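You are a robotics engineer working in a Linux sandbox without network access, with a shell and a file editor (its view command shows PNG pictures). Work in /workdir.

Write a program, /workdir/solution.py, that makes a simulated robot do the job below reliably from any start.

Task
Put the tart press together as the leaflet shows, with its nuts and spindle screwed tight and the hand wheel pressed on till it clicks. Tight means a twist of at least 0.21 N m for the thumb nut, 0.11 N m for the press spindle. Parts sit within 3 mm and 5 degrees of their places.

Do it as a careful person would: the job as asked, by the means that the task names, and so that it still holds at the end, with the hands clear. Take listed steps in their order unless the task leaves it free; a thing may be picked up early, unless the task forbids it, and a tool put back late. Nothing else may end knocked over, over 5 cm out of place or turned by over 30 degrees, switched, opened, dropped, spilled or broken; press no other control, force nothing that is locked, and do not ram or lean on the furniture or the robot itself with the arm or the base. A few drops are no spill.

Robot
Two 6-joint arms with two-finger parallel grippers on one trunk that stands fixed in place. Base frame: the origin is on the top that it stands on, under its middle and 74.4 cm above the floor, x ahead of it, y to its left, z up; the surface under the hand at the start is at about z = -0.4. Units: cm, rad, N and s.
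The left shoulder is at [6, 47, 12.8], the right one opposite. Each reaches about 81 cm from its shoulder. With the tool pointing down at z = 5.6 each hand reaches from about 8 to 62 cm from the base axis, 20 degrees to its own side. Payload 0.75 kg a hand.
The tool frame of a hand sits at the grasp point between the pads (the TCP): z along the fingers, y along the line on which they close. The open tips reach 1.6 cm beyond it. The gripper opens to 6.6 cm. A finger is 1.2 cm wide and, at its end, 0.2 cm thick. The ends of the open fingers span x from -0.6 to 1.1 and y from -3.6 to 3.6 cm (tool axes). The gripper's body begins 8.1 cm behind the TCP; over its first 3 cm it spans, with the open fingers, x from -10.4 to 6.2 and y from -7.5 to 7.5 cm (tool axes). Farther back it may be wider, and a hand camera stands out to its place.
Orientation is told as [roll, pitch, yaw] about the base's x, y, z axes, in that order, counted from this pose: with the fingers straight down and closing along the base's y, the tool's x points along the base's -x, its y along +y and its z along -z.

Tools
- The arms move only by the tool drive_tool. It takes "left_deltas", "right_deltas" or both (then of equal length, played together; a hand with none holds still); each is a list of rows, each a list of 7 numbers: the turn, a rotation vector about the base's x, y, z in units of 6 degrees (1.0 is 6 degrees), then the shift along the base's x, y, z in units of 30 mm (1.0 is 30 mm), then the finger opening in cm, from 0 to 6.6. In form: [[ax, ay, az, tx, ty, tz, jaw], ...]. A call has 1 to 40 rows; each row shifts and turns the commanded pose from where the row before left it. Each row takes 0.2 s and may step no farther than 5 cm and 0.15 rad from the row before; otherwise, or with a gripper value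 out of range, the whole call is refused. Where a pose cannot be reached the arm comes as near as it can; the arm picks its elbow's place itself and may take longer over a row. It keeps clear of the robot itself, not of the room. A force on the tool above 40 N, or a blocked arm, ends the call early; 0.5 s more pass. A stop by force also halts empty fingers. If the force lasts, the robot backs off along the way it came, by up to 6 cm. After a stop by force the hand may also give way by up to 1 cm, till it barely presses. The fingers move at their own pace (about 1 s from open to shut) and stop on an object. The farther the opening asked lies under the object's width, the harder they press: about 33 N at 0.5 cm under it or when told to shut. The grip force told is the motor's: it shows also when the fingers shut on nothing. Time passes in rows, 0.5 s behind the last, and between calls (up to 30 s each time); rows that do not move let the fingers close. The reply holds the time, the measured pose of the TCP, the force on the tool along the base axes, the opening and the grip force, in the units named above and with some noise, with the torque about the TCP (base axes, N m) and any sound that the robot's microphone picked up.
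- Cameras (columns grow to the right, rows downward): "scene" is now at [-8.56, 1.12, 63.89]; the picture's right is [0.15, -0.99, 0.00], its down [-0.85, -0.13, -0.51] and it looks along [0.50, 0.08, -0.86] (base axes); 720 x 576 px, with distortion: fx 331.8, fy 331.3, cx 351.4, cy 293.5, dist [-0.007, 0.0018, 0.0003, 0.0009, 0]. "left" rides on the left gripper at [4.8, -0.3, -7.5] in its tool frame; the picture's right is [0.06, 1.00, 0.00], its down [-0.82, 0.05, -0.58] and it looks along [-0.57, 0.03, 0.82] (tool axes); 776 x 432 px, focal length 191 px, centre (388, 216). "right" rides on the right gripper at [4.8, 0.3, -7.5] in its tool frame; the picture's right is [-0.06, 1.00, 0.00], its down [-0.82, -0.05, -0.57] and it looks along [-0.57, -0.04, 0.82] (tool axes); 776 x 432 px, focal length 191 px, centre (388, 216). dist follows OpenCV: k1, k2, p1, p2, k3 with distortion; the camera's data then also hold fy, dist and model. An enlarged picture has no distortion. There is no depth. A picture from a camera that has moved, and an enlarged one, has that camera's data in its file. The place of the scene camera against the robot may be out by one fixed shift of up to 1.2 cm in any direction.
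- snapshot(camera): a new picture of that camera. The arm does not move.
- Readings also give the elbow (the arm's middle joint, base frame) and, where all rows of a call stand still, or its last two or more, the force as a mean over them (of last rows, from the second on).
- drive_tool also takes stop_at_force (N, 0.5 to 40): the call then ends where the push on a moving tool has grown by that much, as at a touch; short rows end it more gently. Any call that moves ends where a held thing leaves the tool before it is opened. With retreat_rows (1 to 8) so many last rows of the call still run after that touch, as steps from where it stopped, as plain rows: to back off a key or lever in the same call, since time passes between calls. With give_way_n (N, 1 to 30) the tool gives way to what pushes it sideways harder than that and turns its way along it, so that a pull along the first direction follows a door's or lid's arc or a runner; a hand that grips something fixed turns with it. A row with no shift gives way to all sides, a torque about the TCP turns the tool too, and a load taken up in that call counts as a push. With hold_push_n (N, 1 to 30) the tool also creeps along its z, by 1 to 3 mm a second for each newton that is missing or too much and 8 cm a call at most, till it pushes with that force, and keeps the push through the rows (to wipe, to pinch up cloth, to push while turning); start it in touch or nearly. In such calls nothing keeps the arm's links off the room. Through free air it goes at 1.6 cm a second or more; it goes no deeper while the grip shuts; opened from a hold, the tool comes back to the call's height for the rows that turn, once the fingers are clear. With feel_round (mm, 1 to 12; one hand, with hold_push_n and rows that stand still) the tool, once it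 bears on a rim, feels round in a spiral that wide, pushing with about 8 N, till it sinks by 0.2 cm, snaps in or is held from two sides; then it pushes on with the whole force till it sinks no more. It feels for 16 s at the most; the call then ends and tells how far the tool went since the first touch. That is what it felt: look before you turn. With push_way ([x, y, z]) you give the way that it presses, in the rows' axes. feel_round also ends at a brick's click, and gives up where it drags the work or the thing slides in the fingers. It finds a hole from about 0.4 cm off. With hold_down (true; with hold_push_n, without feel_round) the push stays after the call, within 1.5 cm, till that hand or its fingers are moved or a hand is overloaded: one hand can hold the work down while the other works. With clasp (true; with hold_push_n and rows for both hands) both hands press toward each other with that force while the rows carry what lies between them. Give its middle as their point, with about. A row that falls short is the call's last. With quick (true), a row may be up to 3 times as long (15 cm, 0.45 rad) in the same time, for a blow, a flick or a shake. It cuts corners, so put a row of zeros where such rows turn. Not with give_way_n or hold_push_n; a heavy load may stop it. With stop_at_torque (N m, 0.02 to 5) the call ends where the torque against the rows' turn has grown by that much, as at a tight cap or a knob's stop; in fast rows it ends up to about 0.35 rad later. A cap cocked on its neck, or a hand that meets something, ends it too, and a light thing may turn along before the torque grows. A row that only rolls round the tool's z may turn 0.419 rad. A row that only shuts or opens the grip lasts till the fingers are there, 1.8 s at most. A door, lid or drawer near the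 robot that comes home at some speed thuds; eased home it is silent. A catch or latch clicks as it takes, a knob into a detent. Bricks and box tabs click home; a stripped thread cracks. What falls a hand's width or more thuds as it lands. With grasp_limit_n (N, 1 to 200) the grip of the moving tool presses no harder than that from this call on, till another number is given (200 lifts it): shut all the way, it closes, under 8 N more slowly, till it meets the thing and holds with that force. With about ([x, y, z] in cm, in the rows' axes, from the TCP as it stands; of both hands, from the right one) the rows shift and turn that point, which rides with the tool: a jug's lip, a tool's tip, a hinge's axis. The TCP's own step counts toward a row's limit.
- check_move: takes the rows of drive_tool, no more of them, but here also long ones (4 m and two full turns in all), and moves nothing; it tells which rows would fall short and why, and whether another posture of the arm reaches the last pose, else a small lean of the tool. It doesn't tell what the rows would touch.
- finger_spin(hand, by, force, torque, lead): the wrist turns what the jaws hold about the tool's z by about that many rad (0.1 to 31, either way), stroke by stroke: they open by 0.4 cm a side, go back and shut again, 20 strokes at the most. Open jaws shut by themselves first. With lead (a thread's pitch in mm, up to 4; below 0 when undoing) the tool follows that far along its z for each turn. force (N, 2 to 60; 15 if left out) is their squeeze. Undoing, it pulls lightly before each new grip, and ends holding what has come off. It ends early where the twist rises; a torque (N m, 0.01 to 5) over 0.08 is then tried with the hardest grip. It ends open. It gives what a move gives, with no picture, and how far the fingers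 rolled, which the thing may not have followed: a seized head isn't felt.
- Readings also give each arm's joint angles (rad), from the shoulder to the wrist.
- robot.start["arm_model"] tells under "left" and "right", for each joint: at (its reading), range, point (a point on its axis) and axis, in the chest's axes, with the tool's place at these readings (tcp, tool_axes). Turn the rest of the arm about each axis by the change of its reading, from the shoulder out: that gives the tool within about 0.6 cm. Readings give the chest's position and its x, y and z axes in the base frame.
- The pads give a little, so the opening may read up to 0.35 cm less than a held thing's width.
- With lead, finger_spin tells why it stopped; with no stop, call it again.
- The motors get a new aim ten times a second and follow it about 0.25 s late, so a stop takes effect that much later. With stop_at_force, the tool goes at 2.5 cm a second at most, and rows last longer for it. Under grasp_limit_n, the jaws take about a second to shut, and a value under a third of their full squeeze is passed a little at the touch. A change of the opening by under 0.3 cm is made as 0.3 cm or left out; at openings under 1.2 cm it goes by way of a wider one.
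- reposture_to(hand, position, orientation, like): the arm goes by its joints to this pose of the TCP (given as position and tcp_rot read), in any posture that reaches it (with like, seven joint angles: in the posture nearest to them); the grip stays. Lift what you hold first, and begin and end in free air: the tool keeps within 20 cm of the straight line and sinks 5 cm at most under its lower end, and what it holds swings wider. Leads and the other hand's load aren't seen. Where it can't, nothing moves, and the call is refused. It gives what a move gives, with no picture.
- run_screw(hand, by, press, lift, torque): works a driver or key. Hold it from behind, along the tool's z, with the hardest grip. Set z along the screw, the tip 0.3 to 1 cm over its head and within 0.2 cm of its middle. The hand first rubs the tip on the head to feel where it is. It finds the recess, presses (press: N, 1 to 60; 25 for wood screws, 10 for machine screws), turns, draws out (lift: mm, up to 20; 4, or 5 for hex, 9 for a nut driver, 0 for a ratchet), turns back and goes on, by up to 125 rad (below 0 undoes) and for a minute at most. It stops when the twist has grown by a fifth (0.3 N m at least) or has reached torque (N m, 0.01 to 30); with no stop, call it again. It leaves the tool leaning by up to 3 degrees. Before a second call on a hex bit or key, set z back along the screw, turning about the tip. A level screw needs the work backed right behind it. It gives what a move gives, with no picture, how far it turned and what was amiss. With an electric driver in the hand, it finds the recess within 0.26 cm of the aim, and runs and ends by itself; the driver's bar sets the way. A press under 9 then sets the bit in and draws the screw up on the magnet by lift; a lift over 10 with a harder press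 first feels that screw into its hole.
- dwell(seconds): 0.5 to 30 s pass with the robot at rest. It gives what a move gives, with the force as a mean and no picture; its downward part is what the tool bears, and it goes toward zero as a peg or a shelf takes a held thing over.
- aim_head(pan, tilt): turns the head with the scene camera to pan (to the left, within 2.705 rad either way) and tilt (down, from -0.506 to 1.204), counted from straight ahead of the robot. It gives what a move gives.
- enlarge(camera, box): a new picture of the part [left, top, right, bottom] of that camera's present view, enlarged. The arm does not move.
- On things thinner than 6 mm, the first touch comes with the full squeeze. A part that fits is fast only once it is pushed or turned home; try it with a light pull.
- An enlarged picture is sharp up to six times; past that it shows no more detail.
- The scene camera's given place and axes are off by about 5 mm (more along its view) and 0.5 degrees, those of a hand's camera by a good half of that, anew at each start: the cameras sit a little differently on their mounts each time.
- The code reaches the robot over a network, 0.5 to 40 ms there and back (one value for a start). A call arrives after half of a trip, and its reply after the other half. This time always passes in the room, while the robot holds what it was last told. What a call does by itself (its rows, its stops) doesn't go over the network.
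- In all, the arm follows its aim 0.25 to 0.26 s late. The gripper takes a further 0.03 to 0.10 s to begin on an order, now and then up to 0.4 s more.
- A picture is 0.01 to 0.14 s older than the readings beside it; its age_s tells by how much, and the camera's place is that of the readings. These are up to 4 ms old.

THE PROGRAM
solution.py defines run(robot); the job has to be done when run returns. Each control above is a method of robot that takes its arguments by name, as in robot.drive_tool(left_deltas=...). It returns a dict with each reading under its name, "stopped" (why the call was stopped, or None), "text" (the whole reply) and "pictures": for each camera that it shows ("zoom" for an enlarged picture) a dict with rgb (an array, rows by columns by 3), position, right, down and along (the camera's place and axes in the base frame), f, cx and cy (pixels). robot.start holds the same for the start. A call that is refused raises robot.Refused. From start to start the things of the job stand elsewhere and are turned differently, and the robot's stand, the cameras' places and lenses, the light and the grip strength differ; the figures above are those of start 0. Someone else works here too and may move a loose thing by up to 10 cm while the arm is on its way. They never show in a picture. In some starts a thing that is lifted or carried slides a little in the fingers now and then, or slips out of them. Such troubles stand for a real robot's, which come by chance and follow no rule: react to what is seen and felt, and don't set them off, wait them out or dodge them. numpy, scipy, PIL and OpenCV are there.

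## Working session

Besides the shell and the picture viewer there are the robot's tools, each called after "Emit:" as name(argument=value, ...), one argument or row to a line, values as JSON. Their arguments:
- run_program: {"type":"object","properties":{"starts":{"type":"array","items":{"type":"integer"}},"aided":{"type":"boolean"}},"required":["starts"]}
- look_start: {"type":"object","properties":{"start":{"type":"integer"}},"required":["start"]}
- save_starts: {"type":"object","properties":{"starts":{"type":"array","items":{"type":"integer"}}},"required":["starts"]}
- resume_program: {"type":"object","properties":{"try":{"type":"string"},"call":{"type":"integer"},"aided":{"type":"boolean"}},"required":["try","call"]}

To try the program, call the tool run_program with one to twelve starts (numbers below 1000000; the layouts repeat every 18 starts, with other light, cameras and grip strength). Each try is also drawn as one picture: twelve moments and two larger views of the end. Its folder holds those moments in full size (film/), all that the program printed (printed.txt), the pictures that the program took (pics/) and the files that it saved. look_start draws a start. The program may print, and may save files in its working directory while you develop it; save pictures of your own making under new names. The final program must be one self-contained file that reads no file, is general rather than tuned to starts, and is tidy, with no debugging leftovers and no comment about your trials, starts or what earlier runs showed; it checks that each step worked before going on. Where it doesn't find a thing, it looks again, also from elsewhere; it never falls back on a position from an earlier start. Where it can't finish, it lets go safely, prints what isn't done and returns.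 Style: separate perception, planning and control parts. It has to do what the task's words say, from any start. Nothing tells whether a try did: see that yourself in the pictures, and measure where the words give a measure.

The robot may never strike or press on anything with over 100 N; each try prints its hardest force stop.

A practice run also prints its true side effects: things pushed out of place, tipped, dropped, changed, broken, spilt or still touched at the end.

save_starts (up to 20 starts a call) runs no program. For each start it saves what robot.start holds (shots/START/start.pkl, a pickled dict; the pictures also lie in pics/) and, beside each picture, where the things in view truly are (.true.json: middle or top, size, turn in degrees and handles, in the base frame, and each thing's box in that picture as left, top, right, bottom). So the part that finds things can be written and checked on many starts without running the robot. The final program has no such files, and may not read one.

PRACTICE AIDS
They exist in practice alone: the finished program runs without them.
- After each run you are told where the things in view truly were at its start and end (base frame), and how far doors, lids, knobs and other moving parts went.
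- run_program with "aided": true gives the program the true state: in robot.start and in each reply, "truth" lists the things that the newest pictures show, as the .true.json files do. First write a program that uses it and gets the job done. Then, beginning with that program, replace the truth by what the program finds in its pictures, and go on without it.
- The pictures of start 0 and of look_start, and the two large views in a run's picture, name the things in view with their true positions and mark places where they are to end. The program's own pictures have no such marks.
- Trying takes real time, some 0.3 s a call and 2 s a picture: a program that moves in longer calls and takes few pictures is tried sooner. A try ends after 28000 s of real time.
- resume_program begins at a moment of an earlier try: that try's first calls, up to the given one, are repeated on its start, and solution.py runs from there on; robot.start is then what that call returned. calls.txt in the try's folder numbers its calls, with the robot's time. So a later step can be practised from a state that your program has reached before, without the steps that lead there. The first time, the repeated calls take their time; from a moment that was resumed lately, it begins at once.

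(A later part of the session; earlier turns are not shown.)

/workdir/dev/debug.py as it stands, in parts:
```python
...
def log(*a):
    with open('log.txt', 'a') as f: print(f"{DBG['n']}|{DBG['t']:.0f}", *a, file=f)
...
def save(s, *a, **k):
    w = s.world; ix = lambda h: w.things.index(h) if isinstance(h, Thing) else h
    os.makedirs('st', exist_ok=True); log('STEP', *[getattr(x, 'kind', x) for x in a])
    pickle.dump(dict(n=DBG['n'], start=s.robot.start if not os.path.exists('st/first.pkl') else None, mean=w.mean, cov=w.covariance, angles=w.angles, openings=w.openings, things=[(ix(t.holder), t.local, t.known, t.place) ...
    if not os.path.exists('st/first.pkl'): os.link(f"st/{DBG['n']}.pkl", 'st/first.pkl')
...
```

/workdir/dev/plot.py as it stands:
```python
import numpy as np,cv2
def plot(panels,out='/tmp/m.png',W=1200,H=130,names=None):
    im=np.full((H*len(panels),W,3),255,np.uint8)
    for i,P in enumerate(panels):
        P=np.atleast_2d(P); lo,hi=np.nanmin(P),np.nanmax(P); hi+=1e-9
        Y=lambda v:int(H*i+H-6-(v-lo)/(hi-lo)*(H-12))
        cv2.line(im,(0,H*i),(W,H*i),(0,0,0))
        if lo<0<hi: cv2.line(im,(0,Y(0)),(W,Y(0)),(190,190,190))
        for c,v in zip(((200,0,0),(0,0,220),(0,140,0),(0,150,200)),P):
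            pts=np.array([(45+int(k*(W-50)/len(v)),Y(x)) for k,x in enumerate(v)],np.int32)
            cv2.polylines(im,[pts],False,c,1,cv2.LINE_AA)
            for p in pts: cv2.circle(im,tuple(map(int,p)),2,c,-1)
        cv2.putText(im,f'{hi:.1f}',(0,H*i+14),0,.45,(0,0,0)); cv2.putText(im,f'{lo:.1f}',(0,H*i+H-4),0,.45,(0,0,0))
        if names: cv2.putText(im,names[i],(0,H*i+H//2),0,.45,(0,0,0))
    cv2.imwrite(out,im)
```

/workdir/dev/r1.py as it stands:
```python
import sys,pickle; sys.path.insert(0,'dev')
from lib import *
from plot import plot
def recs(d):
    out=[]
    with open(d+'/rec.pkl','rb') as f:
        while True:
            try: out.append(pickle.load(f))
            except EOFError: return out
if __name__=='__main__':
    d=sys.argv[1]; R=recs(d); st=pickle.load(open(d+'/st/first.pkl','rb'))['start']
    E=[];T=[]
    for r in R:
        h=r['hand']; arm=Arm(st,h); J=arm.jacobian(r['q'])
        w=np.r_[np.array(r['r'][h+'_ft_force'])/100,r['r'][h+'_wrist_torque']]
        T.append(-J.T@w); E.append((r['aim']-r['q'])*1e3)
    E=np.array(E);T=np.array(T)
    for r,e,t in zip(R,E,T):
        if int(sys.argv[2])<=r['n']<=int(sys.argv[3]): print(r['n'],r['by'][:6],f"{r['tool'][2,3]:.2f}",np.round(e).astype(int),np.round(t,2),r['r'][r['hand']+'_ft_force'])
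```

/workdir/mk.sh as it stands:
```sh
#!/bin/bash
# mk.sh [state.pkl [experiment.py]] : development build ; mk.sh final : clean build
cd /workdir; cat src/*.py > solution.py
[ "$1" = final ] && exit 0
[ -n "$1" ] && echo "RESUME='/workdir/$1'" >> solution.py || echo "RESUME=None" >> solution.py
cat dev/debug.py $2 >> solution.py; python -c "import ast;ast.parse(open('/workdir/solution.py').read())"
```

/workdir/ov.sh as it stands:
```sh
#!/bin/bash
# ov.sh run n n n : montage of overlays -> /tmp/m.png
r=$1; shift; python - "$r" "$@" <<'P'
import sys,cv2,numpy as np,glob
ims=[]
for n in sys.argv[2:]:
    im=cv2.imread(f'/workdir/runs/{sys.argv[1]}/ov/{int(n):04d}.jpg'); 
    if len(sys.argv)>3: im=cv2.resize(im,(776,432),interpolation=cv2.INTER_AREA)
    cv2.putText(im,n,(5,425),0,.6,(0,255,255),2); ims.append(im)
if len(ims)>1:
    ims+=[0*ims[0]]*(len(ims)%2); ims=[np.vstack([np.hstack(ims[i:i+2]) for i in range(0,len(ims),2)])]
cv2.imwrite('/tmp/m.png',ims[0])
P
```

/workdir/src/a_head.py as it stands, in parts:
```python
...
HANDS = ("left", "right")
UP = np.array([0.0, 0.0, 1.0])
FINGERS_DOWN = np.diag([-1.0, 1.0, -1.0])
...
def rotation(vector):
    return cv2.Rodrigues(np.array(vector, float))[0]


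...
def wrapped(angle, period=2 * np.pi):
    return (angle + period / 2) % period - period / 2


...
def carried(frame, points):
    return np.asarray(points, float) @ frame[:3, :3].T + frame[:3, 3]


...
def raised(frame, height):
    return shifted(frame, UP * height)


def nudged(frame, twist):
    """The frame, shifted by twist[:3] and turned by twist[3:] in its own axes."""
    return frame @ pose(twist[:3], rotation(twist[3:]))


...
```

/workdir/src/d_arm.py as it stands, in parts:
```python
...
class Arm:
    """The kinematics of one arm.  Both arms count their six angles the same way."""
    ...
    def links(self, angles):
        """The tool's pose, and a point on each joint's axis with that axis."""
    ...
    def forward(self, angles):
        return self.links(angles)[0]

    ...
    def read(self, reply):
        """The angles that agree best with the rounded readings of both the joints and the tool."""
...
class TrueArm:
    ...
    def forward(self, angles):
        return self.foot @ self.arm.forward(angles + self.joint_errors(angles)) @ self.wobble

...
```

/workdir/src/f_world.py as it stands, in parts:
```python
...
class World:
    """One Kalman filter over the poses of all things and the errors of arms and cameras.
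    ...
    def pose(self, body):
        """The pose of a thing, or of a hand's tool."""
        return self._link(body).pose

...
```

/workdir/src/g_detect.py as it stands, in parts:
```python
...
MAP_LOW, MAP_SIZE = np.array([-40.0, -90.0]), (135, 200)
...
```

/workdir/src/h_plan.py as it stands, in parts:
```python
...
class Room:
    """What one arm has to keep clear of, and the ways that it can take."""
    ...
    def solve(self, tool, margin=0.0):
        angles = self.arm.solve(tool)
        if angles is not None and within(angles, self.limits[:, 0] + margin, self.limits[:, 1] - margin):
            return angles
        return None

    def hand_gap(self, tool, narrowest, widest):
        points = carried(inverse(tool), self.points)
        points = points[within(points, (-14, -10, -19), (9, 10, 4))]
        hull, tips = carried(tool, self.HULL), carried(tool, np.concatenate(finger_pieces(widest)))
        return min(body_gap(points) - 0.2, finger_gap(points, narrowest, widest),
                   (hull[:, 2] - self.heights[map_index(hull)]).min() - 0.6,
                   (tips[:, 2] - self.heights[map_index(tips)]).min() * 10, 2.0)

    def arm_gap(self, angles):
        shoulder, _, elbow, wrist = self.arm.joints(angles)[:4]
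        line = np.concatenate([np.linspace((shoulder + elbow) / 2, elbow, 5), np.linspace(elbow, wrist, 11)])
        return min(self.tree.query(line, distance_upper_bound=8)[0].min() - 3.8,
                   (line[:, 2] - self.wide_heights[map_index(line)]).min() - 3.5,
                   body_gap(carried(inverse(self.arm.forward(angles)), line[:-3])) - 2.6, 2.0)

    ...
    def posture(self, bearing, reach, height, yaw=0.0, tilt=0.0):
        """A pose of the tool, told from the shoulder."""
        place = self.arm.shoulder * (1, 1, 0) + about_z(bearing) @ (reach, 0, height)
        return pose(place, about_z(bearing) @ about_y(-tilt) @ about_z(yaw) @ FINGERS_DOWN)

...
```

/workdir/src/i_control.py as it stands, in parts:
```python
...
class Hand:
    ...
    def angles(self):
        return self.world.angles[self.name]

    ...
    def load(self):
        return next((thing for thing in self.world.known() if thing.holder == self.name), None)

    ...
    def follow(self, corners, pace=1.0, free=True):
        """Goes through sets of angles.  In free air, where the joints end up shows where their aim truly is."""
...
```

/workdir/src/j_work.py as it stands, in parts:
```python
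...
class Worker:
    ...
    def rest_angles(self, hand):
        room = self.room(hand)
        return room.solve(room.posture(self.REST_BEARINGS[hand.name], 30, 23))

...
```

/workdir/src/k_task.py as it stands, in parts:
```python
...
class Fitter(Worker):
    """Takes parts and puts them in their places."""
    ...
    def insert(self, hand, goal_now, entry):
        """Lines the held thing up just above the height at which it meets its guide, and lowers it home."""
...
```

View /tmp/m.png

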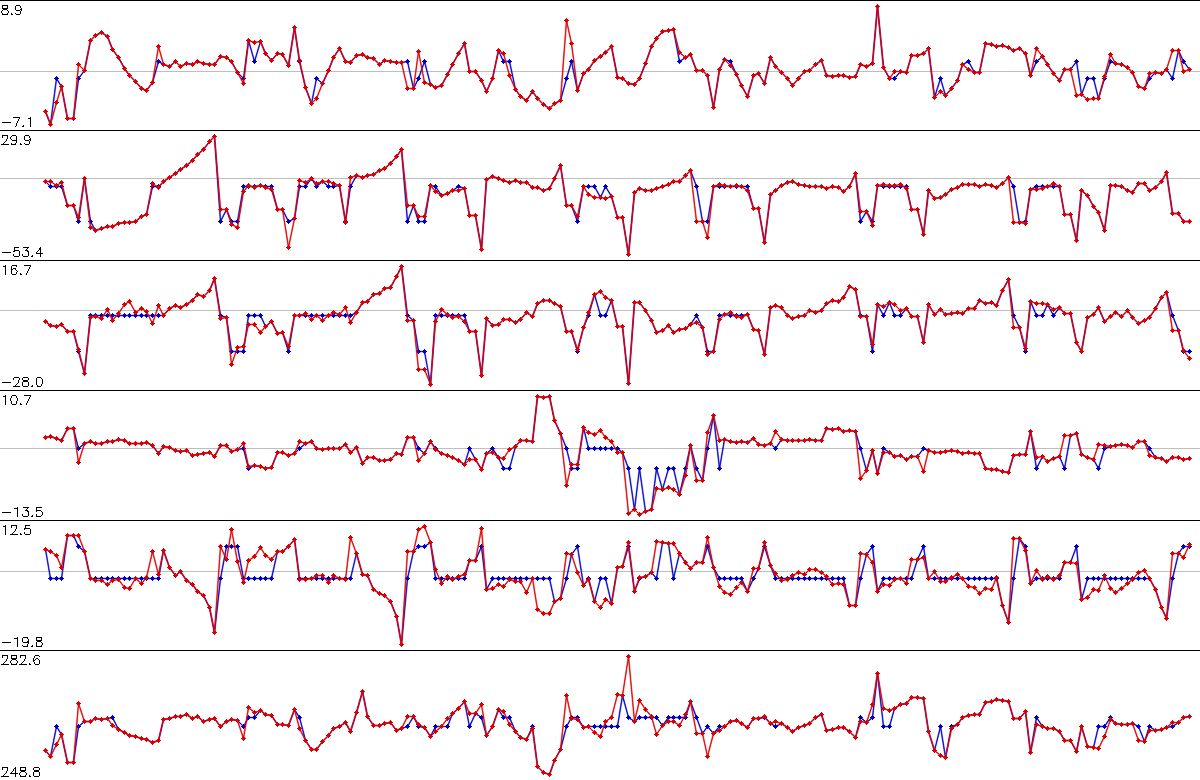

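```bash
cd /workdir
./mk.sh && echo "STEPS=STEPS[:1]" >> solution.py
```

```text
(no output)
```

Emit:
run_program(
  starts=[1,2,5,9],
)

```text
start 1: the program ran to its end; ended at 128 s after 58 calls; force stops 0; side effects: tp peg1 is still touched; picture: runs/021_start1/film.png
truly, at the start (base frame, cm): tart press base middle [36.1, 3.9, 8.1], turned -90.0 degrees; centring peg middle [12.5, 20.2, 0.6], turned 163.0 degrees; cup die middle [24.3, 2.7, 1.0], turned 35.0 degrees; fluted tart tin middle [43.1, -24.2, 0.8], turned -92.0 degrees; pillar spring middle [35.4, -40.9, 3.2], turned 13.0 degrees; guide bush middle [25.8, -5.5, 0.8], turned -164.0 degrees; shell punch middle [40.6, -16.3, 2.5], turned 92.0 degrees; centring peg middle [34.1, -11.9, 0.6], turned -98.0 degrees; cup die middle [8.5, -14.7, 1.0], turned -36.0 degrees; fluted tart tin middle [22.5, -30.0, 0.8], turned -3.0 degrees; pillar spring middle [15.7, -34.6, 3.2], turned -153.0 degrees; guide bush middle [10.9, -2.8, 0.8], turned -75.0 degrees; shell punch middle [55.0, -29.4, 2.5], turned -62.0 degrees; punch plate middle [21.8, 38.2, 0.3], turned -87.0 degrees; pressure bar middle [41.2, 23.6, 0.3], turned 165.0 degrees; press bridge middle [30.3, 37.4, 0.9], turned -82.0 degrees
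truly, at the end (base frame, cm): tart press base middle [36.1, 3.9, 8.1], turned -90.0 degrees; centring peg middle [12.5, 20.2, 0.6], turned 163.0 degrees; cup die middle [24.3, 2.7, 1.0], turned 35.0 degrees; fluted tart tin middle [43.1, -24.2, 0.8], turned -92.0 degrees; pillar spring middle [35.4, -40.9, 3.2], turned 13.0 degrees; guide bush middle [25.8, -5.5, 0.8], turned -164.0 degrees; shell punch middle [40.6, -16.3, 2.5], turned 92.0 degrees; centring peg middle [34.4, -11.6, 19.0], turned -98.0 degrees; cup die middle [8.5, -14.7, 1.0], turned -36.0 degrees; fluted tart tin middle [22.5, -30.0, 0.8], turned -3.0 degrees; pillar spring middle [15.7, -34.6, 3.2], turned -153.0 degrees; guide bush middle [10.9, -2.8, 0.8], turned -75.0 degrees; shell punch middle [55.0, -29.4, 2.5], turned -62.0 degrees; punch plate middle [21.8, 38.2, 0.3], turned -87.0 degrees; pressure bar middle [41.2, 23.6, 0.3], turned 165.0 degrees; press bridge middle [30.3, 37.4, 0.9], turned -82.0 degrees
Setback: no free way for the right arm.
Setback: no free way for the right arm.
Setback: no free way for the right arm.
Setback: no free way for the right arm.
Setback: no free way for the right arm.
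Setback: no free way for the right arm.
Setback: no free way for the right arm.
Setback: no free way for the right arm.
Setback: no free way for the right arm.
Setback: no free way for the right arm.

start 2: the program ran to its end; ended at 165 s after 106 calls; force stops 1, the hardest at 49 N; side effects: none; picture: runs/021_start2/film.png
truly, at the start (base frame, cm): tart press base middle [26.0, 19.3, 8.1], turned 176.0 degrees; centring peg middle [43.4, 19.6, 0.6], turned -23.0 degrees; cup die middle [25.5, -17.9, 1.1], turned 114.0 degrees; fluted tart tin middle [31.0, -7.8, 0.8], turned -71.0 degrees; pillar spring middle [42.1, -6.7, 3.3], turned 124.0 degrees; guide bush middle [11.6, 1.3, 0.9], turned -77.0 degrees; shell punch middle [37.9, -30.3, 2.5], turned -10.0 degrees; centring peg middle [48.8, 33.9, 0.6], turned 63.0 degrees; cup die middle [19.6, -1.3, 1.1], turned 92.0 degrees; fluted tart tin middle [19.0, -31.1, 0.8], turned 35.0 degrees; pillar spring middle [49.6, -25.9, 3.3], turned -100.0 degrees; guide bush middle [23.0, 9.1, 0.9], turned -32.0 degrees; shell punch middle [38.5, 7.1, 2.5], turned 86.0 degrees; punch plate middle [23.5, 41.6, 0.4], turned -91.0 degrees; pressure bar middle [42.3, 32.6, 0.4], turned -71.0 degrees; press bridge middle [30.8, 45.4, 1.0], turned -88.0 degrees
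truly, at the end (base frame, cm): tart press base middle [26.0, 19.3, 8.1], turned 176.0 degrees; centring peg middle [29.7, 19.0, 2.8], turned -122.0 degrees; cup die middle [25.5, -17.9, 1.1], turned 114.0 degrees; fluted tart tin middle [31.0, -7.8, 0.8], turned -71.0 degrees; pillar spring middle [42.1, -6.7, 3.3], turned 124.0 degrees; guide bush middle [11.6, 1.3, 0.9], turned -77.0 degrees; shell punch middle [37.9, -30.3, 2.5], turned -10.0 degrees; centring peg middle [22.3, 19.5, 2.8], turned -9.0 degrees; cup die middle [19.6, -1.3, 1.1], turned 92.0 degrees; fluted tart tin middle [19.0, -31.1, 0.8], turned 35.0 degrees; pillar spring middle [49.6, -25.9, 3.3], turned -100.0 degrees; guide bush middle [23.0, 9.1, 0.9], turned -32.0 degrees; shell punch middle [38.5, 7.1, 2.5], turned 86.0 degrees; punch plate middle [23.5, 41.6, 0.4], turned -91.0 degrees; pressure bar middle [42.3, 32.6, 0.4], turned -71.0 degrees; press bridge middle [30.8, 45.4, 1.0], turned -88.0 degrees
Setback: the left arm was stopped in row 3 (left hand): the force on the tool passed its limit at 49 N (the readings are from after the stop); the commanded pose is now the measured one.
Setback: the peg isn't where it was.
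Setback: no free way for the left arm.

start 5: the program ran to its end; ended at 109 s after 70 calls; force stops 0; side effects: none; picture: runs/021_start5/film.png
truly, at the start (base frame, cm): tart press base middle [35.2, 4.9, 8.2], turned -84.0 degrees; centring peg middle [22.9, 10.5, 0.7], turned -125.0 degrees; cup die middle [16.1, 4.2, 1.1], turned 98.0 degrees; fluted tart tin middle [21.4, -22.3, 0.9], turned 76.0 degrees; pillar spring middle [14.3, -23.2, 3.3], turned -143.0 degrees; guide bush middle [48.7, 8.1, 0.9], turned 39.0 degrees; shell punch middle [16.2, -10.1, 2.6], turned 145.0 degrees; centring peg middle [8.5, 8.9, 0.7], turned 71.0 degrees; cup die middle [30.4, -29.7, 1.1], turned 119.0 degrees; fluted tart tin middle [55.1, -25.6, 0.9], turned 4.0 degrees; pillar spring middle [31.9, -17.3, 3.3], turned 72.0 degrees; guide bush middle [41.2, -17.1, 0.9], turned -179.0 degrees; shell punch middle [47.0, -1.4, 2.6], turned -3.0 degrees; punch plate middle [21.3, 32.1, 0.4], turned -119.0 degrees; pressure bar middle [52.1, 39.1, 0.4], turned -134.0 degrees; press bridge middle [33.3, 42.6, 1.0], turned -91.0 degrees
truly, at the end (base frame, cm): tart press base middle [35.2, 4.9, 8.2], turned -84.0 degrees; centring peg middle [35.7, 1.2, 2.9], turned -106.0 degrees; cup die middle [16.1, 4.2, 1.1], turned 98.0 degrees; fluted tart tin middle [21.4, -22.3, 0.9], turned 76.0 degrees; pillar spring middle [14.3, -23.2, 3.3], turned -143.0 degrees; guide bush middle [48.7, 8.1, 0.9], turned 39.0 degrees; shell punch middle [16.2, -10.1, 2.6], turned 145.0 degrees; centring peg middle [8.5, 8.9, 0.7], turned 71.0 degrees; cup die middle [30.4, -29.7, 1.1], turned 119.0 degrees; fluted tart tin middle [55.1, -25.6, 0.9],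 turned 4.0 degrees; pillar spring middle [31.9, -17.3, 3.3], turned 72.0 degrees; guide bush middle [41.2, -17.1, 0.9], turned -179.0 degrees; shell punch middle [47.0, -1.4, 2.6], turned -3.0 degrees; punch plate middle [21.3, 32.1, 0.4], turned -119.0 degrees; pressure bar middle [52.1, 39.1, 0.4], turned -134.0 degrees; press bridge middle [33.3, 42.6, 1.0], turned -91.0 degrees
Setback: the peg doesn't sit in its place.
Setback: the left arm ended 4 cm off.
Setback: the left arm ended 21 cm off.
Setback: the left arm ended 22 cm off.
Setback: the left arm ended 23 cm off.
Setback: the left arm ended 23 cm off.
Setback: the left arm ended 24 cm off.
Setback: the left arm ended 24 cm off.
Setback: the left arm ended 24 cm off.
Setback: the left arm ended 24 cm off.

start 9: the program ran to its end; ended at 228 s after 150 calls; force stops 0; side effects: none; picture: runs/021_start9/film.png
truly, at the start (base frame, cm): tart press base middle [38.0, 4.1, 8.0], turned -95.0 degrees; centring peg middle [35.0, -12.9, 0.5], turned 76.0 degrees; cup die middle [18.3, -12.4, 0.9], turned 118.0 degrees; fluted tart tin middle [49.1, -9.0, 0.7], turned -117.0 degrees; pillar spring middle [44.8, -22.9, 3.1], turned -39.0 degrees; guide bush middle [44.4, 21.5, 0.7], turned 40.0 degrees; shell punch middle [27.3, -23.9, 2.4], turned -19.0 degrees; centring peg middle [46.5, -2.5, 0.5], turned -10.0 degrees; cup die middle [18.3, -1.9, 0.9], turned 89.0 degrees; fluted tart tin middle [28.6, -14.4, 0.7], turned -87.0 degrees; pillar spring middle [39.3, -17.9, 3.1], turned -72.0 degrees; guide bush middle [51.0, 2.9, 0.7], turned -8.0 degrees; shell punch middle [24.9, -37.3, 2.4], turned 142.0 degrees; punch plate middle [19.5, 32.5, 0.2], turned -166.0 degrees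; pressure bar middle [66.1, 35.7, 0.2], turned -50.0 degrees; press bridge middle [38.5, 36.2, 0.8], turned -102.0 degrees
truly, at the end (base frame, cm): tart press base middle [38.0, 4.1, 8.0], turned -95.0 degrees; centring peg middle [38.4, 7.7, 2.7], turned 159.0 degrees; cup die middle [18.3, -12.4, 0.9], turned 118.0 degrees; fluted tart tin middle [49.1, -9.0, 0.7], turned -117.0 degrees; pillar spring middle [44.8, -22.9, 3.1], turned -39.0 degrees; guide bush middle [44.4, 21.5, 0.7], turned 40.0 degrees; shell punch middle [27.3, -23.9, 2.4], turned -19.0 degrees; centring peg middle [37.7, 0.4, 2.7], turned -75.0 degrees; cup die middle [18.3, -1.9, 0.9], turned 89.0 degrees; fluted tart tin middle [28.6, -14.4, 0.7], turned -87.0 degrees; pillar spring middle [39.3, -17.9, 3.1], turned -72.0 degrees; guide bush middle [51.0, 2.9, 0.7], turned -8.0 degrees; shell punch middle [24.9, -37.3, 2.4], turned 142.0 degrees; punch plate middle [19.5, 32.5, 0.2], turned -166.0 degrees; pressure bar middle [66.1, 35.7, 0.2], turned -50.0 degrees; press bridge middle [38.5, 36.2, 0.8], turned -102.0 degrees
Setback: the right arm ended 3 cm off.
Setback: no free way for the right arm.
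Setback: no free way for the right arm.
```

```bash
cd /workdir && for s in 1 2 5 9; do echo == $s; grep -v 'look\|detect\|calibrated' runs/021_start$s/log.txt | cut -c1-150 | awk '/SETBACK/{n++} n<3' | tail -9; done; python - <<'P'
import sys; sys.path.insert(0,'dev')
from r1 import *
for s,a,b in ((5,48,54),(2,28,40)):
  for r in recs(f'runs/021_start{s}'):
    if a<=r['n']<=b: print(r['n'],r['hand'],r['by'],len(r['k'].get(r['hand']+'_deltas',[])),r['aim'],r['q'],r['tool'][:3,3],r['r'][r['hand']+'_ft_force'],[l for l in r['r']['text'].split('\n') if not l.startswith(('right','chest','head','left','time'))])
P
```

```text
== 1
30|60 STEP peg -3.7
30|60 take peg right cost 1.8 [342.1 -121.5 24.2 0.0 0.0 112.2] [0.9 0.5 1.6 -0.1 1.0 2.1]
38|78   desc 5 to 0.00 got -0.00 [-1.0 0.4 0.3 -0.3 0.1] [1.0 1.1 4.8]
40|81   took 1.77 19.1
42|82 SETBACK no free way for the right arm
44|87 SETBACK no free way for the right arm
== 2
44|84 take peg left cost 1.1 [465.8 236.5 24.2 0.0 0.0 131.6] [-0.5 0.5 1.5 -0.1 1.1 0.3]
51|97   desc 5 to 0.00 got -0.01 [0.9 0.4 0.0 0.1 -0.3] [-0.6 -0.4 5.1]
53|99   took 1.78 18.8
60|112   desc 3 to 1.50 got 1.40 [2.3 -2.4 -1.2 -1.1 0.2] [-6.1 7.6 1.6]
68|119   desc 5 to 0.60 got 0.61 [0.7 -0.5 0.4 0.0 -0.1] [1.5 -1.5 6.3]
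71|122   desc 3 to -0.60 got 0.11 [0.2 0.1 0.6 0.1 -0.1] [0.3 -1.6 16.8]
75|125 put peg on base [-37.6 -0.5 23.7 1.0 0.8 87.7]
75|125 STEP peg 3.7
75|125 take peg left cost 1.0 [493.4 338.7 24.2 0.0 0.0 -150.8] [-0.3 0.5 1.6 -0.1 1.1 -0.8]
== 5
38|69   desc 6 to 0.00 got -0.12 [-0.1 -0.5 0.1 -0.3 -0.2] [-1.7 0.6 4.8]
40|71   took 1.76 18.1
48|81   desc 4 to 1.50 got 1.57 [-1.4 -0.1 0.5 1.2 -0.3] [3.1 -3.8 4.7]
52|84   desc 3 to 0.60 got 0.63 [-0.6 0.5 0.7 1.0 -0.0] [3.6 -4.1 5.1]
55|87   desc 3 to -0.60 got 0.16 [0.1 -0.3 0.7 1.0 0.0] [7.9 -12.0 16.6]
59|91 put peg on base [-35.8 0.3 25.2 0.2 -0.7 -77.3]
59|91 SETBACK the peg doesn't sit in its place
60|92 take peg left cost 1.6 [361.0 13.6 49.4 -0.7 -0.3 -122.3] [-1.0 0.8 1.0 0.0 1.4 -2.0]
61|98 SETBACK the left arm ended 4 cm off
== 9
40|85   took 1.77 19.3
43|94 SETBACK the right arm ended 3 cm off
45|98 SETBACK the right arm ended 4 cm off
52|108   desc 5 to 1.50 got 1.37 [-0.1 0.9 0.0 -0.2 -0.2] [9.6 20.2 -0.2]
60|115   desc 7 to 0.60 got 0.45 [-0.5 -0.9 -0.9 0.1 0.2] [8.0 13.0 1.5]
65|120   desc 5 to -0.60 got 0.12 [-0.6 -0.2 -1.4 0.6 0.1] [4.1 10.0 11.2]
69|124 put peg on base [-36.3 1.1 23.5 0.2 0.0 -150.7]
69|124 STEP peg 3.7
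69|124 take peg right cost 0.5 [358.2 -131.7 24.2 0.0 0.0 112.2] [0.8 0.5 1.6 0.0 1.1 2.0]
48 left nudge 2 [-1.    0.77  0.98  0.03  1.4  -0.17] [-1.    0.76  0.97  0.03  1.41 -0.16] [36.15  0.99  6.11] [3.1, -3.8, 4.7] []
50 left nudge 2 [-1.    0.78  0.99  0.03  1.39 -0.17] [-1.    0.76  0.99  0.03  1.4  -0.16] [36.06  1.06  5.7 ] [2.4, -4.6, 4.8] []
51 left nudge 2 [-1.01  0.78  0.99  0.03  1.39 -0.17] [-1.    0.76  0.99  0.03  1.39 -0.16] [36.09  1.01  5.43] [1.8, -2.3, 4.3] []
52 left nudge 2 [-1.01  0.78  0.99  0.03  1.38 -0.17] [-1.    0.77  0.99  0.03  1.39 -0.16] [36.09  0.92  5.15] [3.6, -4.1, 5.1] []
53 left nudge 2 [-1.01  0.79  1.    0.03  1.37 -0.17] [-1.    0.77  1.    0.03  1.37 -0.16] [36.04  0.98  4.81] [2.2, -4.4, 4.8] []
54 left nudge 2 [-1.01  0.79  1.    0.03  1.37 -0.17] [-1.    0.77  1.    0.03  1.37 -0.16] [36.02  1.    4.68] [5.8, -9.3, 10.6] []
29 left follow 8 [-0.8   0.3   1.19 -0.09  1.53 -0.28] [-0.81  0.29  1.21 -0.09  1.54 -0.28] [37.11 11.84 22.23] [-7.5, 7.8, -2.5] []
31 left follow 20 [ 1.04 -0.61  2.15 -0.09  1.63  0.03] [ 1.03 -0.64  2.11 -0.11  1.65  0.06] [15.84 61.6  23.88] [0.6, -7.4, 16.5] []
34 left follow 20 [-0.59  0.49  1.48 -0.09  1.22 -0.1 ] [ 1.02 -0.61  2.06 -0.1   1.72  0.05] [15.56 61.04 24.8 ] [2.7, 2.1, 8.4] ['stops so far: 1, the hardest at 49 N', 'stopped in row 3 (left hand): the force on the tool passed its limit at 49 N (the readings are from after the stop); the commanded pose is now the measured one']
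35 left follow 19 [-0.59  0.49  1.48 -0.09  1.22 -0.1 ] [-0.59  0.48  1.51 -0.1   1.19 -0.1 ] [43.44 19.74  4.72] [-10.8, 7.2, 1.5] ['stops so far: 1, the hardest at 49 N']
37 left follow 5 [-0.59  0.43  1.47 -0.09  1.26 -0.11] [-0.59  0.46  1.47 -0.1   1.26 -0.11] [43.39 19.65  6.62] [-0.9, 1.3, -7.9] ['stops so far: 1, the hardest at 49 N']
38 left follow 24 [-2.42 -0.18  1.78 -0.09  1.58  0.02] [-2.4  -0.21  1.77 -0.09  1.6   0.03] [-16.81  27.45  23.85] [8.8, 7.5, -5.2] ['stops so far: 1, the hardest at 49 N']
```

```bash
cd /workdir && python - <<'P'
import sys; sys.path.insert(0,'dev')
from r1 import *
for s,a,b in ((5,58,63),(9,41,45)):
  for r in recs(f'runs/021_start{s}'):
    if a<=r['n']<=b: print(r['n'],r['hand'],r['by'],len(r['k'].get(r['hand']+'_deltas',[])),r['aim'],r['q'],r['tool'][:3,3],r['r'][r['hand']+'_ft_force'],[l for l in r['r']['text'].split('\n') if not l.startswith(('right','chest','head','left','time'))])
P
ls runs/021_start2/ov | head -30 | tr '\n' ' '; ./ov.sh 021_start2 9 32
```

```text
58 left follow 6 [-0.99  0.72  0.93  0.03  1.47 -0.16] [-0.99  0.75  0.94  0.03  1.46 -0.16] [36.4   1.56  7.3 ] [-1.4, 2.2, -7.6] []
60 left follow 5 [-0.99  0.72  0.88  0.03  1.54 -0.15] [-0.99  0.74  0.87  0.03  1.54 -0.15] [36.38  1.47  9.67] [-2.3, 2.0, -7.7] []
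61 left follow 23 [-0.99  0.76  0.92  0.01  1.5  -2.01] [-1.    0.8   0.79  0.06  1.61 -2.03] [36.35  1.31  9.02] [6.0, -8.7, 4.5] []
62 left follow 5 [-0.99  0.82  0.7   0.01  1.7  -2.02] [-1.    0.91  0.48  0.06  1.86 -2.03] [36.45  1.06 12.2 ] [-11.0, 17.6, -4.2] []
63 left follow 15 [-0.99  0.73  0.92  0.01  1.5  -2.01] [-1.01  0.98  0.31  0.07  1.96 -2.02] [36.69  0.92 13.43] [2.3, -3.3, 2.3] []
41 right follow 6 [ 0.81  0.75  1.    0.03  1.12 -0.05] [ 0.81  0.78  0.99  0.03  1.12 -0.04] [47.03 -2.78  5.14] [1.5, 1.3, -7.4] []
43 right follow 30 [ 1.06  0.84  0.84 -0.27  1.46  1.39] [ 1.07  0.85  0.76 -0.3   1.53  1.38] [38.32  0.71  8.26] [3.6, 5.9, 5.8] []
44 right accomplish 0 [ 1.06  0.84  0.84 -0.27  1.46  1.39] [ 1.07  0.85  0.76 -0.3   1.53  1.38] [38.34  0.69  8.22] [4.0, 6.9, 5.1] []
45 right follow 5 [ 1.06  0.87  0.68 -0.3   1.61  1.36] [ 1.07  0.91  0.56 -0.34  1.69  1.33] [39.03  0.48 11.42] [-13.0, -24.5, -5.3] []
0009.jpg 0032.jpg 0033.jpg 0036.jpg 0044.jpg 0046.jpg 0055.jpg 0057.jpg 0061.jpg 0075.jpg 0078.jpg 0087.jpg 0089.jpg 0095.jpg 0106.jpg 
```

View /tmp/m.png

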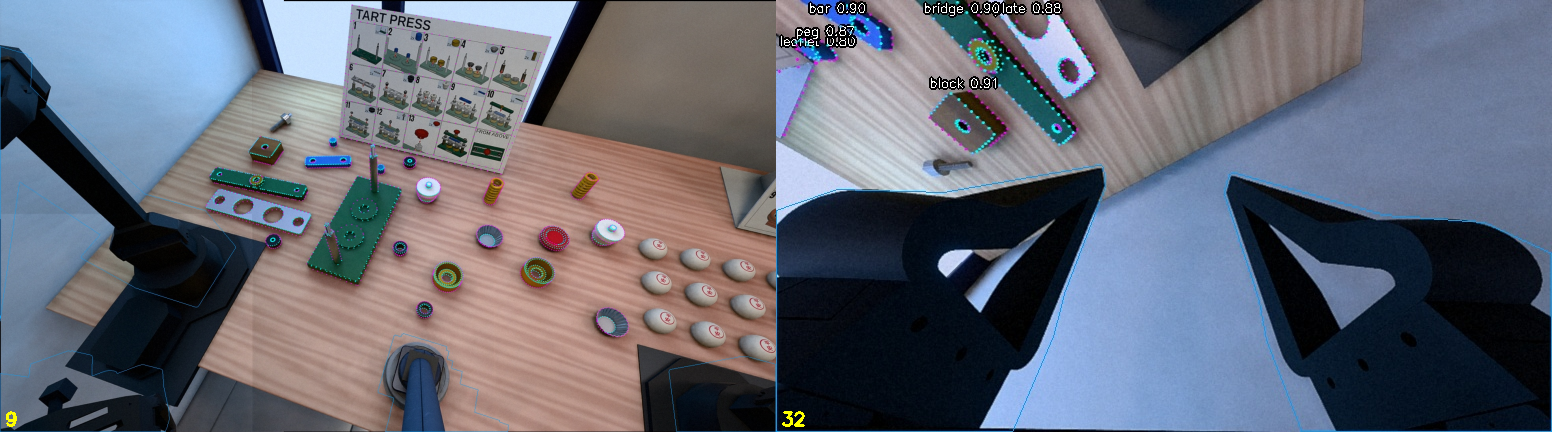

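```bash
cd /workdir && cat > dev/r4.py <<'P'
import sys; sys.path.insert(0,'dev')
from r1 import *
from scipy.optimize import least_squares
def loads(arm,q):
    tool,p,ax=arm.links(q); lev=lambda c,i:(np.cross(UP,c-p[i])*ax[i]).sum()
    c=carried(tool,(0,0,-10))
    return np.array([0,(lev(c,1)+0.6*lev(p[2],1))/50,lev(c,2)/30,lev(c,3)/10,lev(c,4)/10,0])
for d in sys.argv[1:]:
  st=pickle.load(open(d+'/st/first.pkl','rb'))['start']
  for h in HANDS:
    R=[r for r in recs(d) if r['hand']==h and r['control']=='drive_tool']; arm=Arm(st,h)
    if '5' in d[-1]: R=[r for r in R if r['n']<62]
    def integ(x):
        T=nudged(arm.forward(arm.read(st)),x); out=[]
        for r in R:
            for row in r['k'][h+'_deltas']:
                row=np.array(row); T=pose(T[:3,3]+3*row[3:6],rotation(row[:3]*np.radians(6))@T[:3,:3])
            if r['r']['stopped']: T=arm.forward(r['q'])
            out.append(wrapped(arm.solve(T)-r['q']))
        return np.array(out)
    Q=np.array([r['q'] for r in R]); dq=np.diff(Q,axis=0,prepend=Q[:1]); fz=np.array([r['r'][h+'_ft_force'][2] for r in R])
    short=np.array([len(r['k'][h+'_deltas'])<12 for r in R]); use=(np.abs(dq)>2e-3)&(fz<8)[:,None]&short[:,None]
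    if use[:,1].sum()<14: continue
    L=np.array([loads(arm,q) for q in Q]); sg=np.sign(dq)
    def model(p): return p[6:12]*L+(p[12:18]+p[18:24]*np.abs(L))*sg
    def res(p): return np.r_[((integ(p[:6])-model(p))[use])*1e3,p[:3]/.3,p[3:6]/.01,p[6:]/.02]
    s=least_squares(res,np.zeros(24),loss='soft_l1',f_scale=2,x_scale=1e-3); e=(integ(s.x[:6])-model(s.x))*1e3
    T0=nudged(arm.forward(arm.read(st)),s.x[:6])
    print(d,h,use.sum(0),'start',st[h+'_position'],st[h+'_tcp_rot'],'cmd',T0[:3,3],Rotation.from_matrix(T0[:3,:3]@FINGERS_DOWN).as_euler('xyz')*1e3)
    print('  sag',np.round(s.x[7:11]*1e3,1),'fric',np.round(s.x[12:18]*1e3,1),'x load',np.round(s.x[19:23]*1e3,1),'res',np.round([np.std(e[use[:,i],i]) for i in range(6)],1))
P
python dev/r4.py runs/021_start*
```

```text
runs/021_start2 left [ 9 38 30  8 40 13] start [38.6, 42.38, 28.91] [0.004, 0.01, -0.002] cmd [39.72 41.15 29.62] [-20.68 -76.26   4.35]
  sag [ -14.8  -22.8   48.3 -323.5] fric [  3.5  12.8  30.1   5.8 -24.    4.3] x load [  7.8 -26.8   5.  659.2] res [ 3.8  7.5  8.   7.8 10.9  9.6]
runs/021_start9 left [ 5 14 25  6 30  9] start [34.6, 7.79, 21.82] [0.014, 0.009, -0.002] cmd [34.53  7.77 22.9 ] [-6.16 -3.58 -6.8 ]
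  sag [-14.7 -10.9   2.1  -1.1] fric [-0.2 -2.7 -6.4 -0.2  4.9  5.1] x load [ 19.   14.7  20.1 -31. ] res [1.7 2.5 5.8 1.5 4.3 2.8]
runs/021_start9 right [ 6 23 33 10 42 20] start [41.31, -27.88, 21.97] [-0.007, 0.012, -0.002] cmd [ 41.17 -27.91  22.89] [ 1.23 -8.28 -0.5 ]
  sag [-24.2  -0.5 -15.2  -1.7] fric [ 2.3 -6.7 16.2  1.4  3.2  1. ] x load [19.1 -8.7 -1.5 -5.9] res [ 3.  11.3  6.3  1.5  3.5  2. ]
```

```bash
cd /workdir && cat > dev/x4.py <<'P'
def _run(robot):
    f = Fitter(robot); save(f); rng = np.random.default_rng(1)
    for rows in ([[0,0,0,0,0,0,6.6]], [[0,0,0,30,0,0,6.6]]):
        r = robot.check_move(left_deltas=rows); log({k: v for k, v in r.items() if k != 'pictures'})
    for hand in f.hands.values():
        room = f.room(hand); hand.follow([room.solve(room.posture(hand.angles[0], 28, 29)), f.rest_angles(hand)], free=False)
    for hand in f.hands.values():
        room = f.room(hand); s = -1 if hand.name == 'left' else 1; n = 0
        while n < 12:
            T = room.posture(s * rng.uniform(.75, 1.1), rng.uniform(24, 52), rng.uniform(23, 26), rng.uniform(-1.5, 1.5), rng.uniform(0, .5))
            T = nudged(T, np.r_[0, 0, 0, rng.uniform(-.2, .2, 2), 0])
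            if room.solve(raised(T, 4), .1) is None: continue
            n += 1; hand.follow([room.solve(T)], free=False); q = room.solve(T)
            for k in range(4):
                hand.follow([hand.angles + np.array([(-1) ** k, -(-1) ** k, (-1) ** (k // 2), *rng.choice([-1, 1], 3)]) * 0.04], 0.3, free=False)
        hand.follow([room.solve(room.posture(hand.angles[0], 28, 29)), f.rest_angles(hand)], free=False)
P
./mk.sh "" dev/x4.py
```

```text
(no output)
```

Emit:
run_program(
  starts=[3,6,7],
)

```text
start 3: the program ran to its end; ended at 56 s after 32 calls; force stops 0; side effects: none; picture: runs/022_start3/film.png
truly, at the start (base frame, cm): tart press base middle [31.3, 5.9, 8.3], turned 77.0 degrees; centring peg middle [49.0, 14.1, 0.8], turned -60.0 degrees; cup die middle [35.9, -22.2, 1.3], turned -64.0 degrees; fluted tart tin middle [9.8, -5.0, 1.0], turned -82.0 degrees; pillar spring middle [42.7, -12.7, 3.5], turned -103.0 degrees; guide bush middle [49.0, -2.0, 1.1], turned 138.0 degrees; shell punch middle [26.6, -19.4, 2.7], turned 26.0 degrees; centring peg middle [17.8, 12.3, 0.8], turned -4.0 degrees; cup die middle [48.0, -32.4, 1.3], turned 86.0 degrees; fluted tart tin middle [12.4, -24.0, 1.0], turned -125.0 degrees; pillar spring middle [24.0, -11.1, 3.5], turned 6.0 degrees; guide bush middle [13.8, 12.6, 1.1], turned 89.0 degrees; shell punch middle [55.7, -20.8, 2.7], turned 144.0 degrees; punch plate middle [24.9, 37.1, 0.6], turned 73.0 degrees; pressure bar middle [56.7, 40.8, 0.6], turned -13.0 degrees; press bridge middle [5.7, 19.4, 1.2], turned -93.0 degrees
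truly, at the end (base frame, cm): tart press base middle [31.3, 5.9, 8.3], turned 77.0 degrees; centring peg middle [49.0, 14.1, 0.8], turned -60.0 degrees; cup die middle [35.9, -22.2, 1.3], turned -64.0 degrees; fluted tart tin middle [9.8, -5.0, 1.0], turned -82.0 degrees; pillar spring middle [42.7, -12.7, 3.5], turned -103.0 degrees; guide bush middle [49.0, -2.0, 1.1], turned 138.0 degrees; shell punch middle [26.6, -19.4, 2.7], turned 26.0 degrees; centring peg middle [17.8, 12.3, 0.8], turned -4.0 degrees; cup die middle [48.0, -32.4, 1.3], turned 86.0 degrees; fluted tart tin middle [12.4, -24.0, 1.0], turned -125.0 degrees; pillar spring middle [24.0, -11.1, 3.5], turned 6.0 degrees; guide bush middle [13.8, 12.6, 1.1], turned 89.0 degrees; shell punch middle [55.7, -20.8, 2.7], turned 144.0 degrees; punch plate middle [24.9, 37.1, 0.6], turned 73.0 degrees; pressure bar middle [56.7, 40.8, 0.6], turned -13.0 degrees; press bridge middle [5.7, 19.4, 1.2], turned -93.0 degrees
EXC

start 6: the program ran to its end; ended at 102 s after 70 calls; force stops 1, the hardest at 43 N; side effects: none; picture: runs/022_start6/film.png
truly, at the start (base frame, cm): tart press base middle [39.7, 8.2, 8.1], turned -85.0 degrees; centring peg middle [12.7, 37.1, 0.7], turned -79.0 degrees; cup die middle [26.9, 10.7, 1.1], turned 93.0 degrees; fluted tart tin middle [12.1, -14.2, 0.8], turned 25.0 degrees; pillar spring middle [27.9, -2.3, 3.3], turned 173.0 degrees; guide bush middle [7.5, 4.4, 0.9], turned -98.0 degrees; shell punch middle [33.1, -15.4, 2.5], turned -84.0 degrees; centring peg middle [32.8, 26.1, 0.7], turned 6.0 degrees; cup die middle [40.5, -24.7, 1.1], turned 64.0 degrees; fluted tart tin middle [56.5, -26.3, 0.8], turned 172.0 degrees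; pillar spring middle [40.7, -12.1, 3.3], turned 16.0 degrees; guide bush middle [17.1, 1.2, 0.9], turned 132.0 degrees; shell punch middle [15.7, -31.6, 2.5], turned -108.0 degrees; punch plate middle [26.2, 36.6, 0.4], turned -92.0 degrees; pressure bar middle [51.9, 31.8, 0.4], turned 164.0 degrees; press bridge middle [48.0, 52.6, 1.0], turned -7.0 degrees
truly, at the end (base frame, cm): tart press base middle [39.7, 8.2, 8.1], turned -85.0 degrees; centring peg middle [12.7, 37.1, 0.7], turned -79.0 degrees; cup die middle [26.9, 10.7, 1.1], turned 93.0 degrees; fluted tart tin middle [12.1, -14.2, 0.8], turned 25.0 degrees; pillar spring middle [27.9, -2.3, 3.3], turned 173.0 degrees; guide bush middle [7.5, 4.4, 0.9], turned -98.0 degrees; shell punch middle [33.1, -15.4, 2.5], turned -84.0 degrees; centring peg middle [32.8, 26.1, 0.7], turned 6.0 degrees; cup die middle [40.5, -24.7, 1.1], turned 64.0 degrees; fluted tart tin middle [56.5, -26.3, 0.8], turned 172.0 degrees; pillar spring middle [40.7, -12.1, 3.3], turned 16.0 degrees; guide bush middle [17.1, 1.2, 0.9], turned 132.0 degrees; shell punch middle [15.7, -31.6, 2.5], turned -108.0 degrees; punch plate middle [26.2, 36.6, 0.4], turned -92.0 degrees; pressure bar middle [51.9, 31.8, 0.4], turned 164.0 degrees; press bridge middle [48.0, 52.6, 1.0], turned -7.0 degrees
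EXC

start 7: the program ran to its end; ended at 226 s after 129 calls; force stops 0; side effects: none; picture: runs/022_start7/film.png
truly, at the start (base frame, cm): tart press base middle [39.8, 10.7, 7.4], turned 62.0 degrees; centring peg middle [0.5, 17.1, -0.1], turned -41.0 degrees; cup die middle [36.1, -24.0, 0.3], turned -165.0 degrees; fluted tart tin middle [36.7, -13.8, 0.1], turned -38.0 degrees; pillar spring middle [48.8, -15.3, 2.5], turned 4.0 degrees; guide bush middle [24.7, -21.2, 0.1], turned -136.0 degrees; shell punch middle [60.3, -17.5, 1.8], turned -118.0 degrees; centring peg middle [44.5, -10.8, -0.1], turned -119.0 degrees; cup die middle [16.7, -30.7, 0.3], turned -116.0 degrees; fluted tart tin middle [18.9, -7.6, 0.1], turned 131.0 degrees; pillar spring middle [36.2, -33.8, 2.5], turned -57.0 degrees; guide bush middle [46.0, -23.2, 0.1], turned 13.0 degrees; shell punch middle [28.0, -29.8, 1.8], turned 105.0 degrees; punch plate middle [22.1, 36.5, -0.4], turned -83.0 degrees; pressure bar middle [18.6, 13.9, -0.4], turned 129.0 degrees; press bridge middle [30.0, 42.3, 0.2], turned -75.0 degrees
truly, at the end (base frame, cm): tart press base middle [39.8, 10.7, 7.4], turned 62.0 degrees; centring peg middle [0.5, 17.1, -0.1], turned -41.0 degrees; cup die middle [36.1, -24.0, 0.3], turned -165.0 degrees; fluted tart tin middle [36.7, -13.8, 0.1], turned -38.0 degrees; pillar spring middle [48.8, -15.3, 2.5], turned 4.0 degrees; guide bush middle [24.7, -21.2, 0.1], turned -136.0 degrees; shell punch middle [60.3, -17.5, 1.8], turned -118.0 degrees; centring peg middle [44.5, -10.8, -0.1], turned -119.0 degrees; cup die middle [16.7, -30.7, 0.3], turned -116.0 degrees; fluted tart tin middle [18.9, -7.6, 0.1], turned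 131.0 degrees; pillar spring middle [36.2, -33.8, 2.5], turned -57.0 degrees; guide bush middle [46.0, -23.2, 0.1], turned 13.0 degrees; shell punch middle [28.0, -29.8, 1.8], turned 105.0 degrees; punch plate middle [22.1, 36.5, -0.4], turned -83.0 degrees; pressure bar middle [18.6, 13.9, -0.4], turned 129.0 degrees; press bridge middle [30.0, 42.3, 0.2], turned -75.0 degrees
```

```bash
cd /workdir && cut -c1-600 runs/022_start3/log.txt | head; sed -i "/if '5' in d/d" dev/r4.py; python dev/r4.py runs/022_start*
```

```text
0|0 STEP
1|0 {'stopped': None, 'text': 'every row is in reach', 'every row is in reach': ''}
2|0 {'stopped': None, 'text': 'left hand would fall short: row 1 (row 1: the arm is stretched; short by 83.6 cm and 0.0 rad; no clear posture reaches the last pose from here)', 'left hand would fall short': 'row 1 (row 1: the arm is stretched; short by 83.6 cm and 0.0 rad; no clear posture reaches the last pose from here)'}
32|56 ! drive_tool {} stopped in row 10 (left hand): the arm was blocked (arm near the robot's body); the commanded pose is now the measured one {'stops so far': 1} 
32|56 SETBACK the left arm was stopped in row 10 (left hand): the arm was blocked (arm near the robot's body); the commanded pose is now the measured one
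32|56 Traceback (most recent call last):
  File "solution.py", line 2046, in run
    else: _run(Spy(robot))
          ~~~~^^^^^^^^^^^^
  File "solution.py", line 2061, in _runTraceback (most recent call last):
  File "/workdir/dev/r4.py", line 26, in <module>
    s=least_squares(res,np.zeros(24),loss='soft_l1',f_scale=2,x_scale=1e-3); e=(integ(s.x[:6])-model(s.x))*1e3
    return func(*args, **kwargs)
    result = trf(vector_fun.fun, vector_fun.jac, x0, f0, J0, lb, ub, ftol, xtol,
                 gtol, max_nfev, x_scale, loss_function, tr_solver,
                 tr_options.copy(), verbose, callback=callback_wrapped)
    return trf_no_bounds(
        fun, jac, x0, f0, J0, ftol, xtol, gtol, max_nfev, x_scale,
        loss_function, tr_solver, tr_options, verbose, callback=callback)
    f_new = fun(x_new)
    self._update_fun()
    ~~~~~~~~~~~~~~~~^^
    self.f = self.fun_wrapped(xp_copy(self.x))
             ~~~~~~~~~~~~~~~~^^^^^^^^^^^^^^^^^
    return np.atleast_1d(self.fun(x))
                         ~~~~~~~~^^^
    return self.f(x, *self.args, **self.kwargs)
           ~~~~~~^^^^^^^^^^^^^^^^^^^^^^^^^^^^^^
  File "/workdir/dev/r4.py", line 25, in res
    def res(p): return np.r_[((integ(p[:6])-model(p))[use])*1e3,p[:3]/.3,p[3:6]/.01,p[6:]/.02]
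                               ~~~~~^^^^^^^
  File "/workdir/dev/r4.py", line 18, in integ
    out.append(wrapped(arm.solve(T)-r['q']))
                       ~~~~~~~~~~~~^~~~~~~
TypeError: unsupported operand type(s) for -: 'NoneType' and 'float'
```

```bash
cd /workdir && python - <<'P'
s=open('dev/r4.py').read()
s=s.replace("arm=Arm(st,h)\n","arm=Arm(st,h)\n    if R[-1]['r']['stopped']:\n        r=R[-1]; w=World(st); rm=Room(w,np.zeros(MAP_SIZE),h); print(r['r']['stopped'][:90],r['q'],r['tool'][:3,3],'gaps',[(round(rm.hand_gap(arm.forward(q),6.6,6.6),1),round(rm.arm_gap(q),1)) for q in np.linspace(R[-2]['q'],r['aim'],9)]); R=R[:-1]\n").replace("sum()<14","sum()<12")
open('dev/r4.py','w').write(s)
P
python dev/r4.py runs/022_start* | sed 's/np.float64//g'
```

```text
stopped in row 10 (left hand): the arm was blocked (arm near the robot's body); the comman [-1.92  1.06  0.38 -0.01  1.76  0.17] [-13.59  -7.22   6.78] gaps [(2.0, (1.0)), ((-0.0), (-3.5)), ((-1.1), (-0.6)), ((1.6), 2.0), (2.0, 2.0), (2.0, 2.0), (2.0, 2.0), (2.0, 2.0), (2.0, 2.0)]Traceback (most recent call last):
  File "/workdir/dev/r4.py", line 28, in <module>
    s=least_squares(res,np.zeros(24),loss='soft_l1',f_scale=2,x_scale=1e-3); e=(integ(s.x[:6])-model(s.x))*1e3
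    return func(*args, **kwargs)
    result = trf(vector_fun.fun, vector_fun.jac, x0, f0, J0, lb, ub, ftol, xtol,
                 gtol, max_nfev, x_scale, loss_function, tr_solver,
                 tr_options.copy(), verbose, callback=callback_wrapped)
    return trf_no_bounds(
        fun, jac, x0, f0, J0, ftol, xtol, gtol, max_nfev, x_scale,
        loss_function, tr_solver, tr_options, verbose, callback=callback)
    f_new = fun(x_new)
    self._update_fun()
    ~~~~~~~~~~~~~~~~^^
    self.f = self.fun_wrapped(xp_copy(self.x))
             ~~~~~~~~~~~~~~~~^^^^^^^^^^^^^^^^^
    return np.atleast_1d(self.fun(x))
                         ~~~~~~~~^^^
    return self.f(x, *self.args, **self.kwargs)
           ~~~~~~^^^^^^^^^^^^^^^^^^^^^^^^^^^^^^
  File "/workdir/dev/r4.py", line 27, in res
    def res(p): return np.r_[((integ(p[:6])-model(p))[use])*1e3,p[:3]/.3,p[3:6]/.01,p[6:]/.02]
                               ~~~~~^^^^^^^
  File "/workdir/dev/r4.py", line 20, in integ
    out.append(wrapped(arm.solve(T)-r['q']))
                       ~~~~~~~~~~~~^~~~~~~
TypeError: unsupported operand type(s) for -: 'NoneType' and 'float'
```

```bash
cd /workdir && python - <<'P'
s=open('dev/r4.py').read()
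s=s.replace("    def integ","    bad=[i for i,r in enumerate(R) if np.abs(r['aim']-r['q']).max()>.2]; R=R[:bad[0]] if bad else R\n    if len(R)<5: continue\n    def integ").replace("if R[-1]['r']","if R and R[-1]['r']")
open('dev/r4.py','w').write(s)
P
python dev/r4.py runs/022_start[67] | sed 's/np.float64//g'
```

```text
stopped in row 3 (left hand): the force on the tool passed its limit at 43 N (the readings [-2.19  1.22  0.07  0.59  1.93 -0.29] [-18.38  -5.19   9.46] gaps [(2.0, 2.0), (2.0, 2.0), (2.0, 2.0), (2.0, 2.0), (2.0, 2.0), (2.0, 2.0), (2.0, 2.0), (2.0, 2.0), (2.0, 2.0)]
runs/022_start7 right [51 51 51 50 50 51] start [32.34, -14.43, 21.46] [-0.009, 0.005, 0.0] cmd [ 32.3  -14.47  22.2 ] [ 5.86 -6.34  3.99]
  sag [-22.   -4.7  -7.7  -8.4] fric [ 2.9 10.2  9.1  2.2  4.3  1.9] x load [ 9.4 -0.6 -1.9  1.1] res [1.7 2.2 2.7 2.2 3.1 2.6]
```

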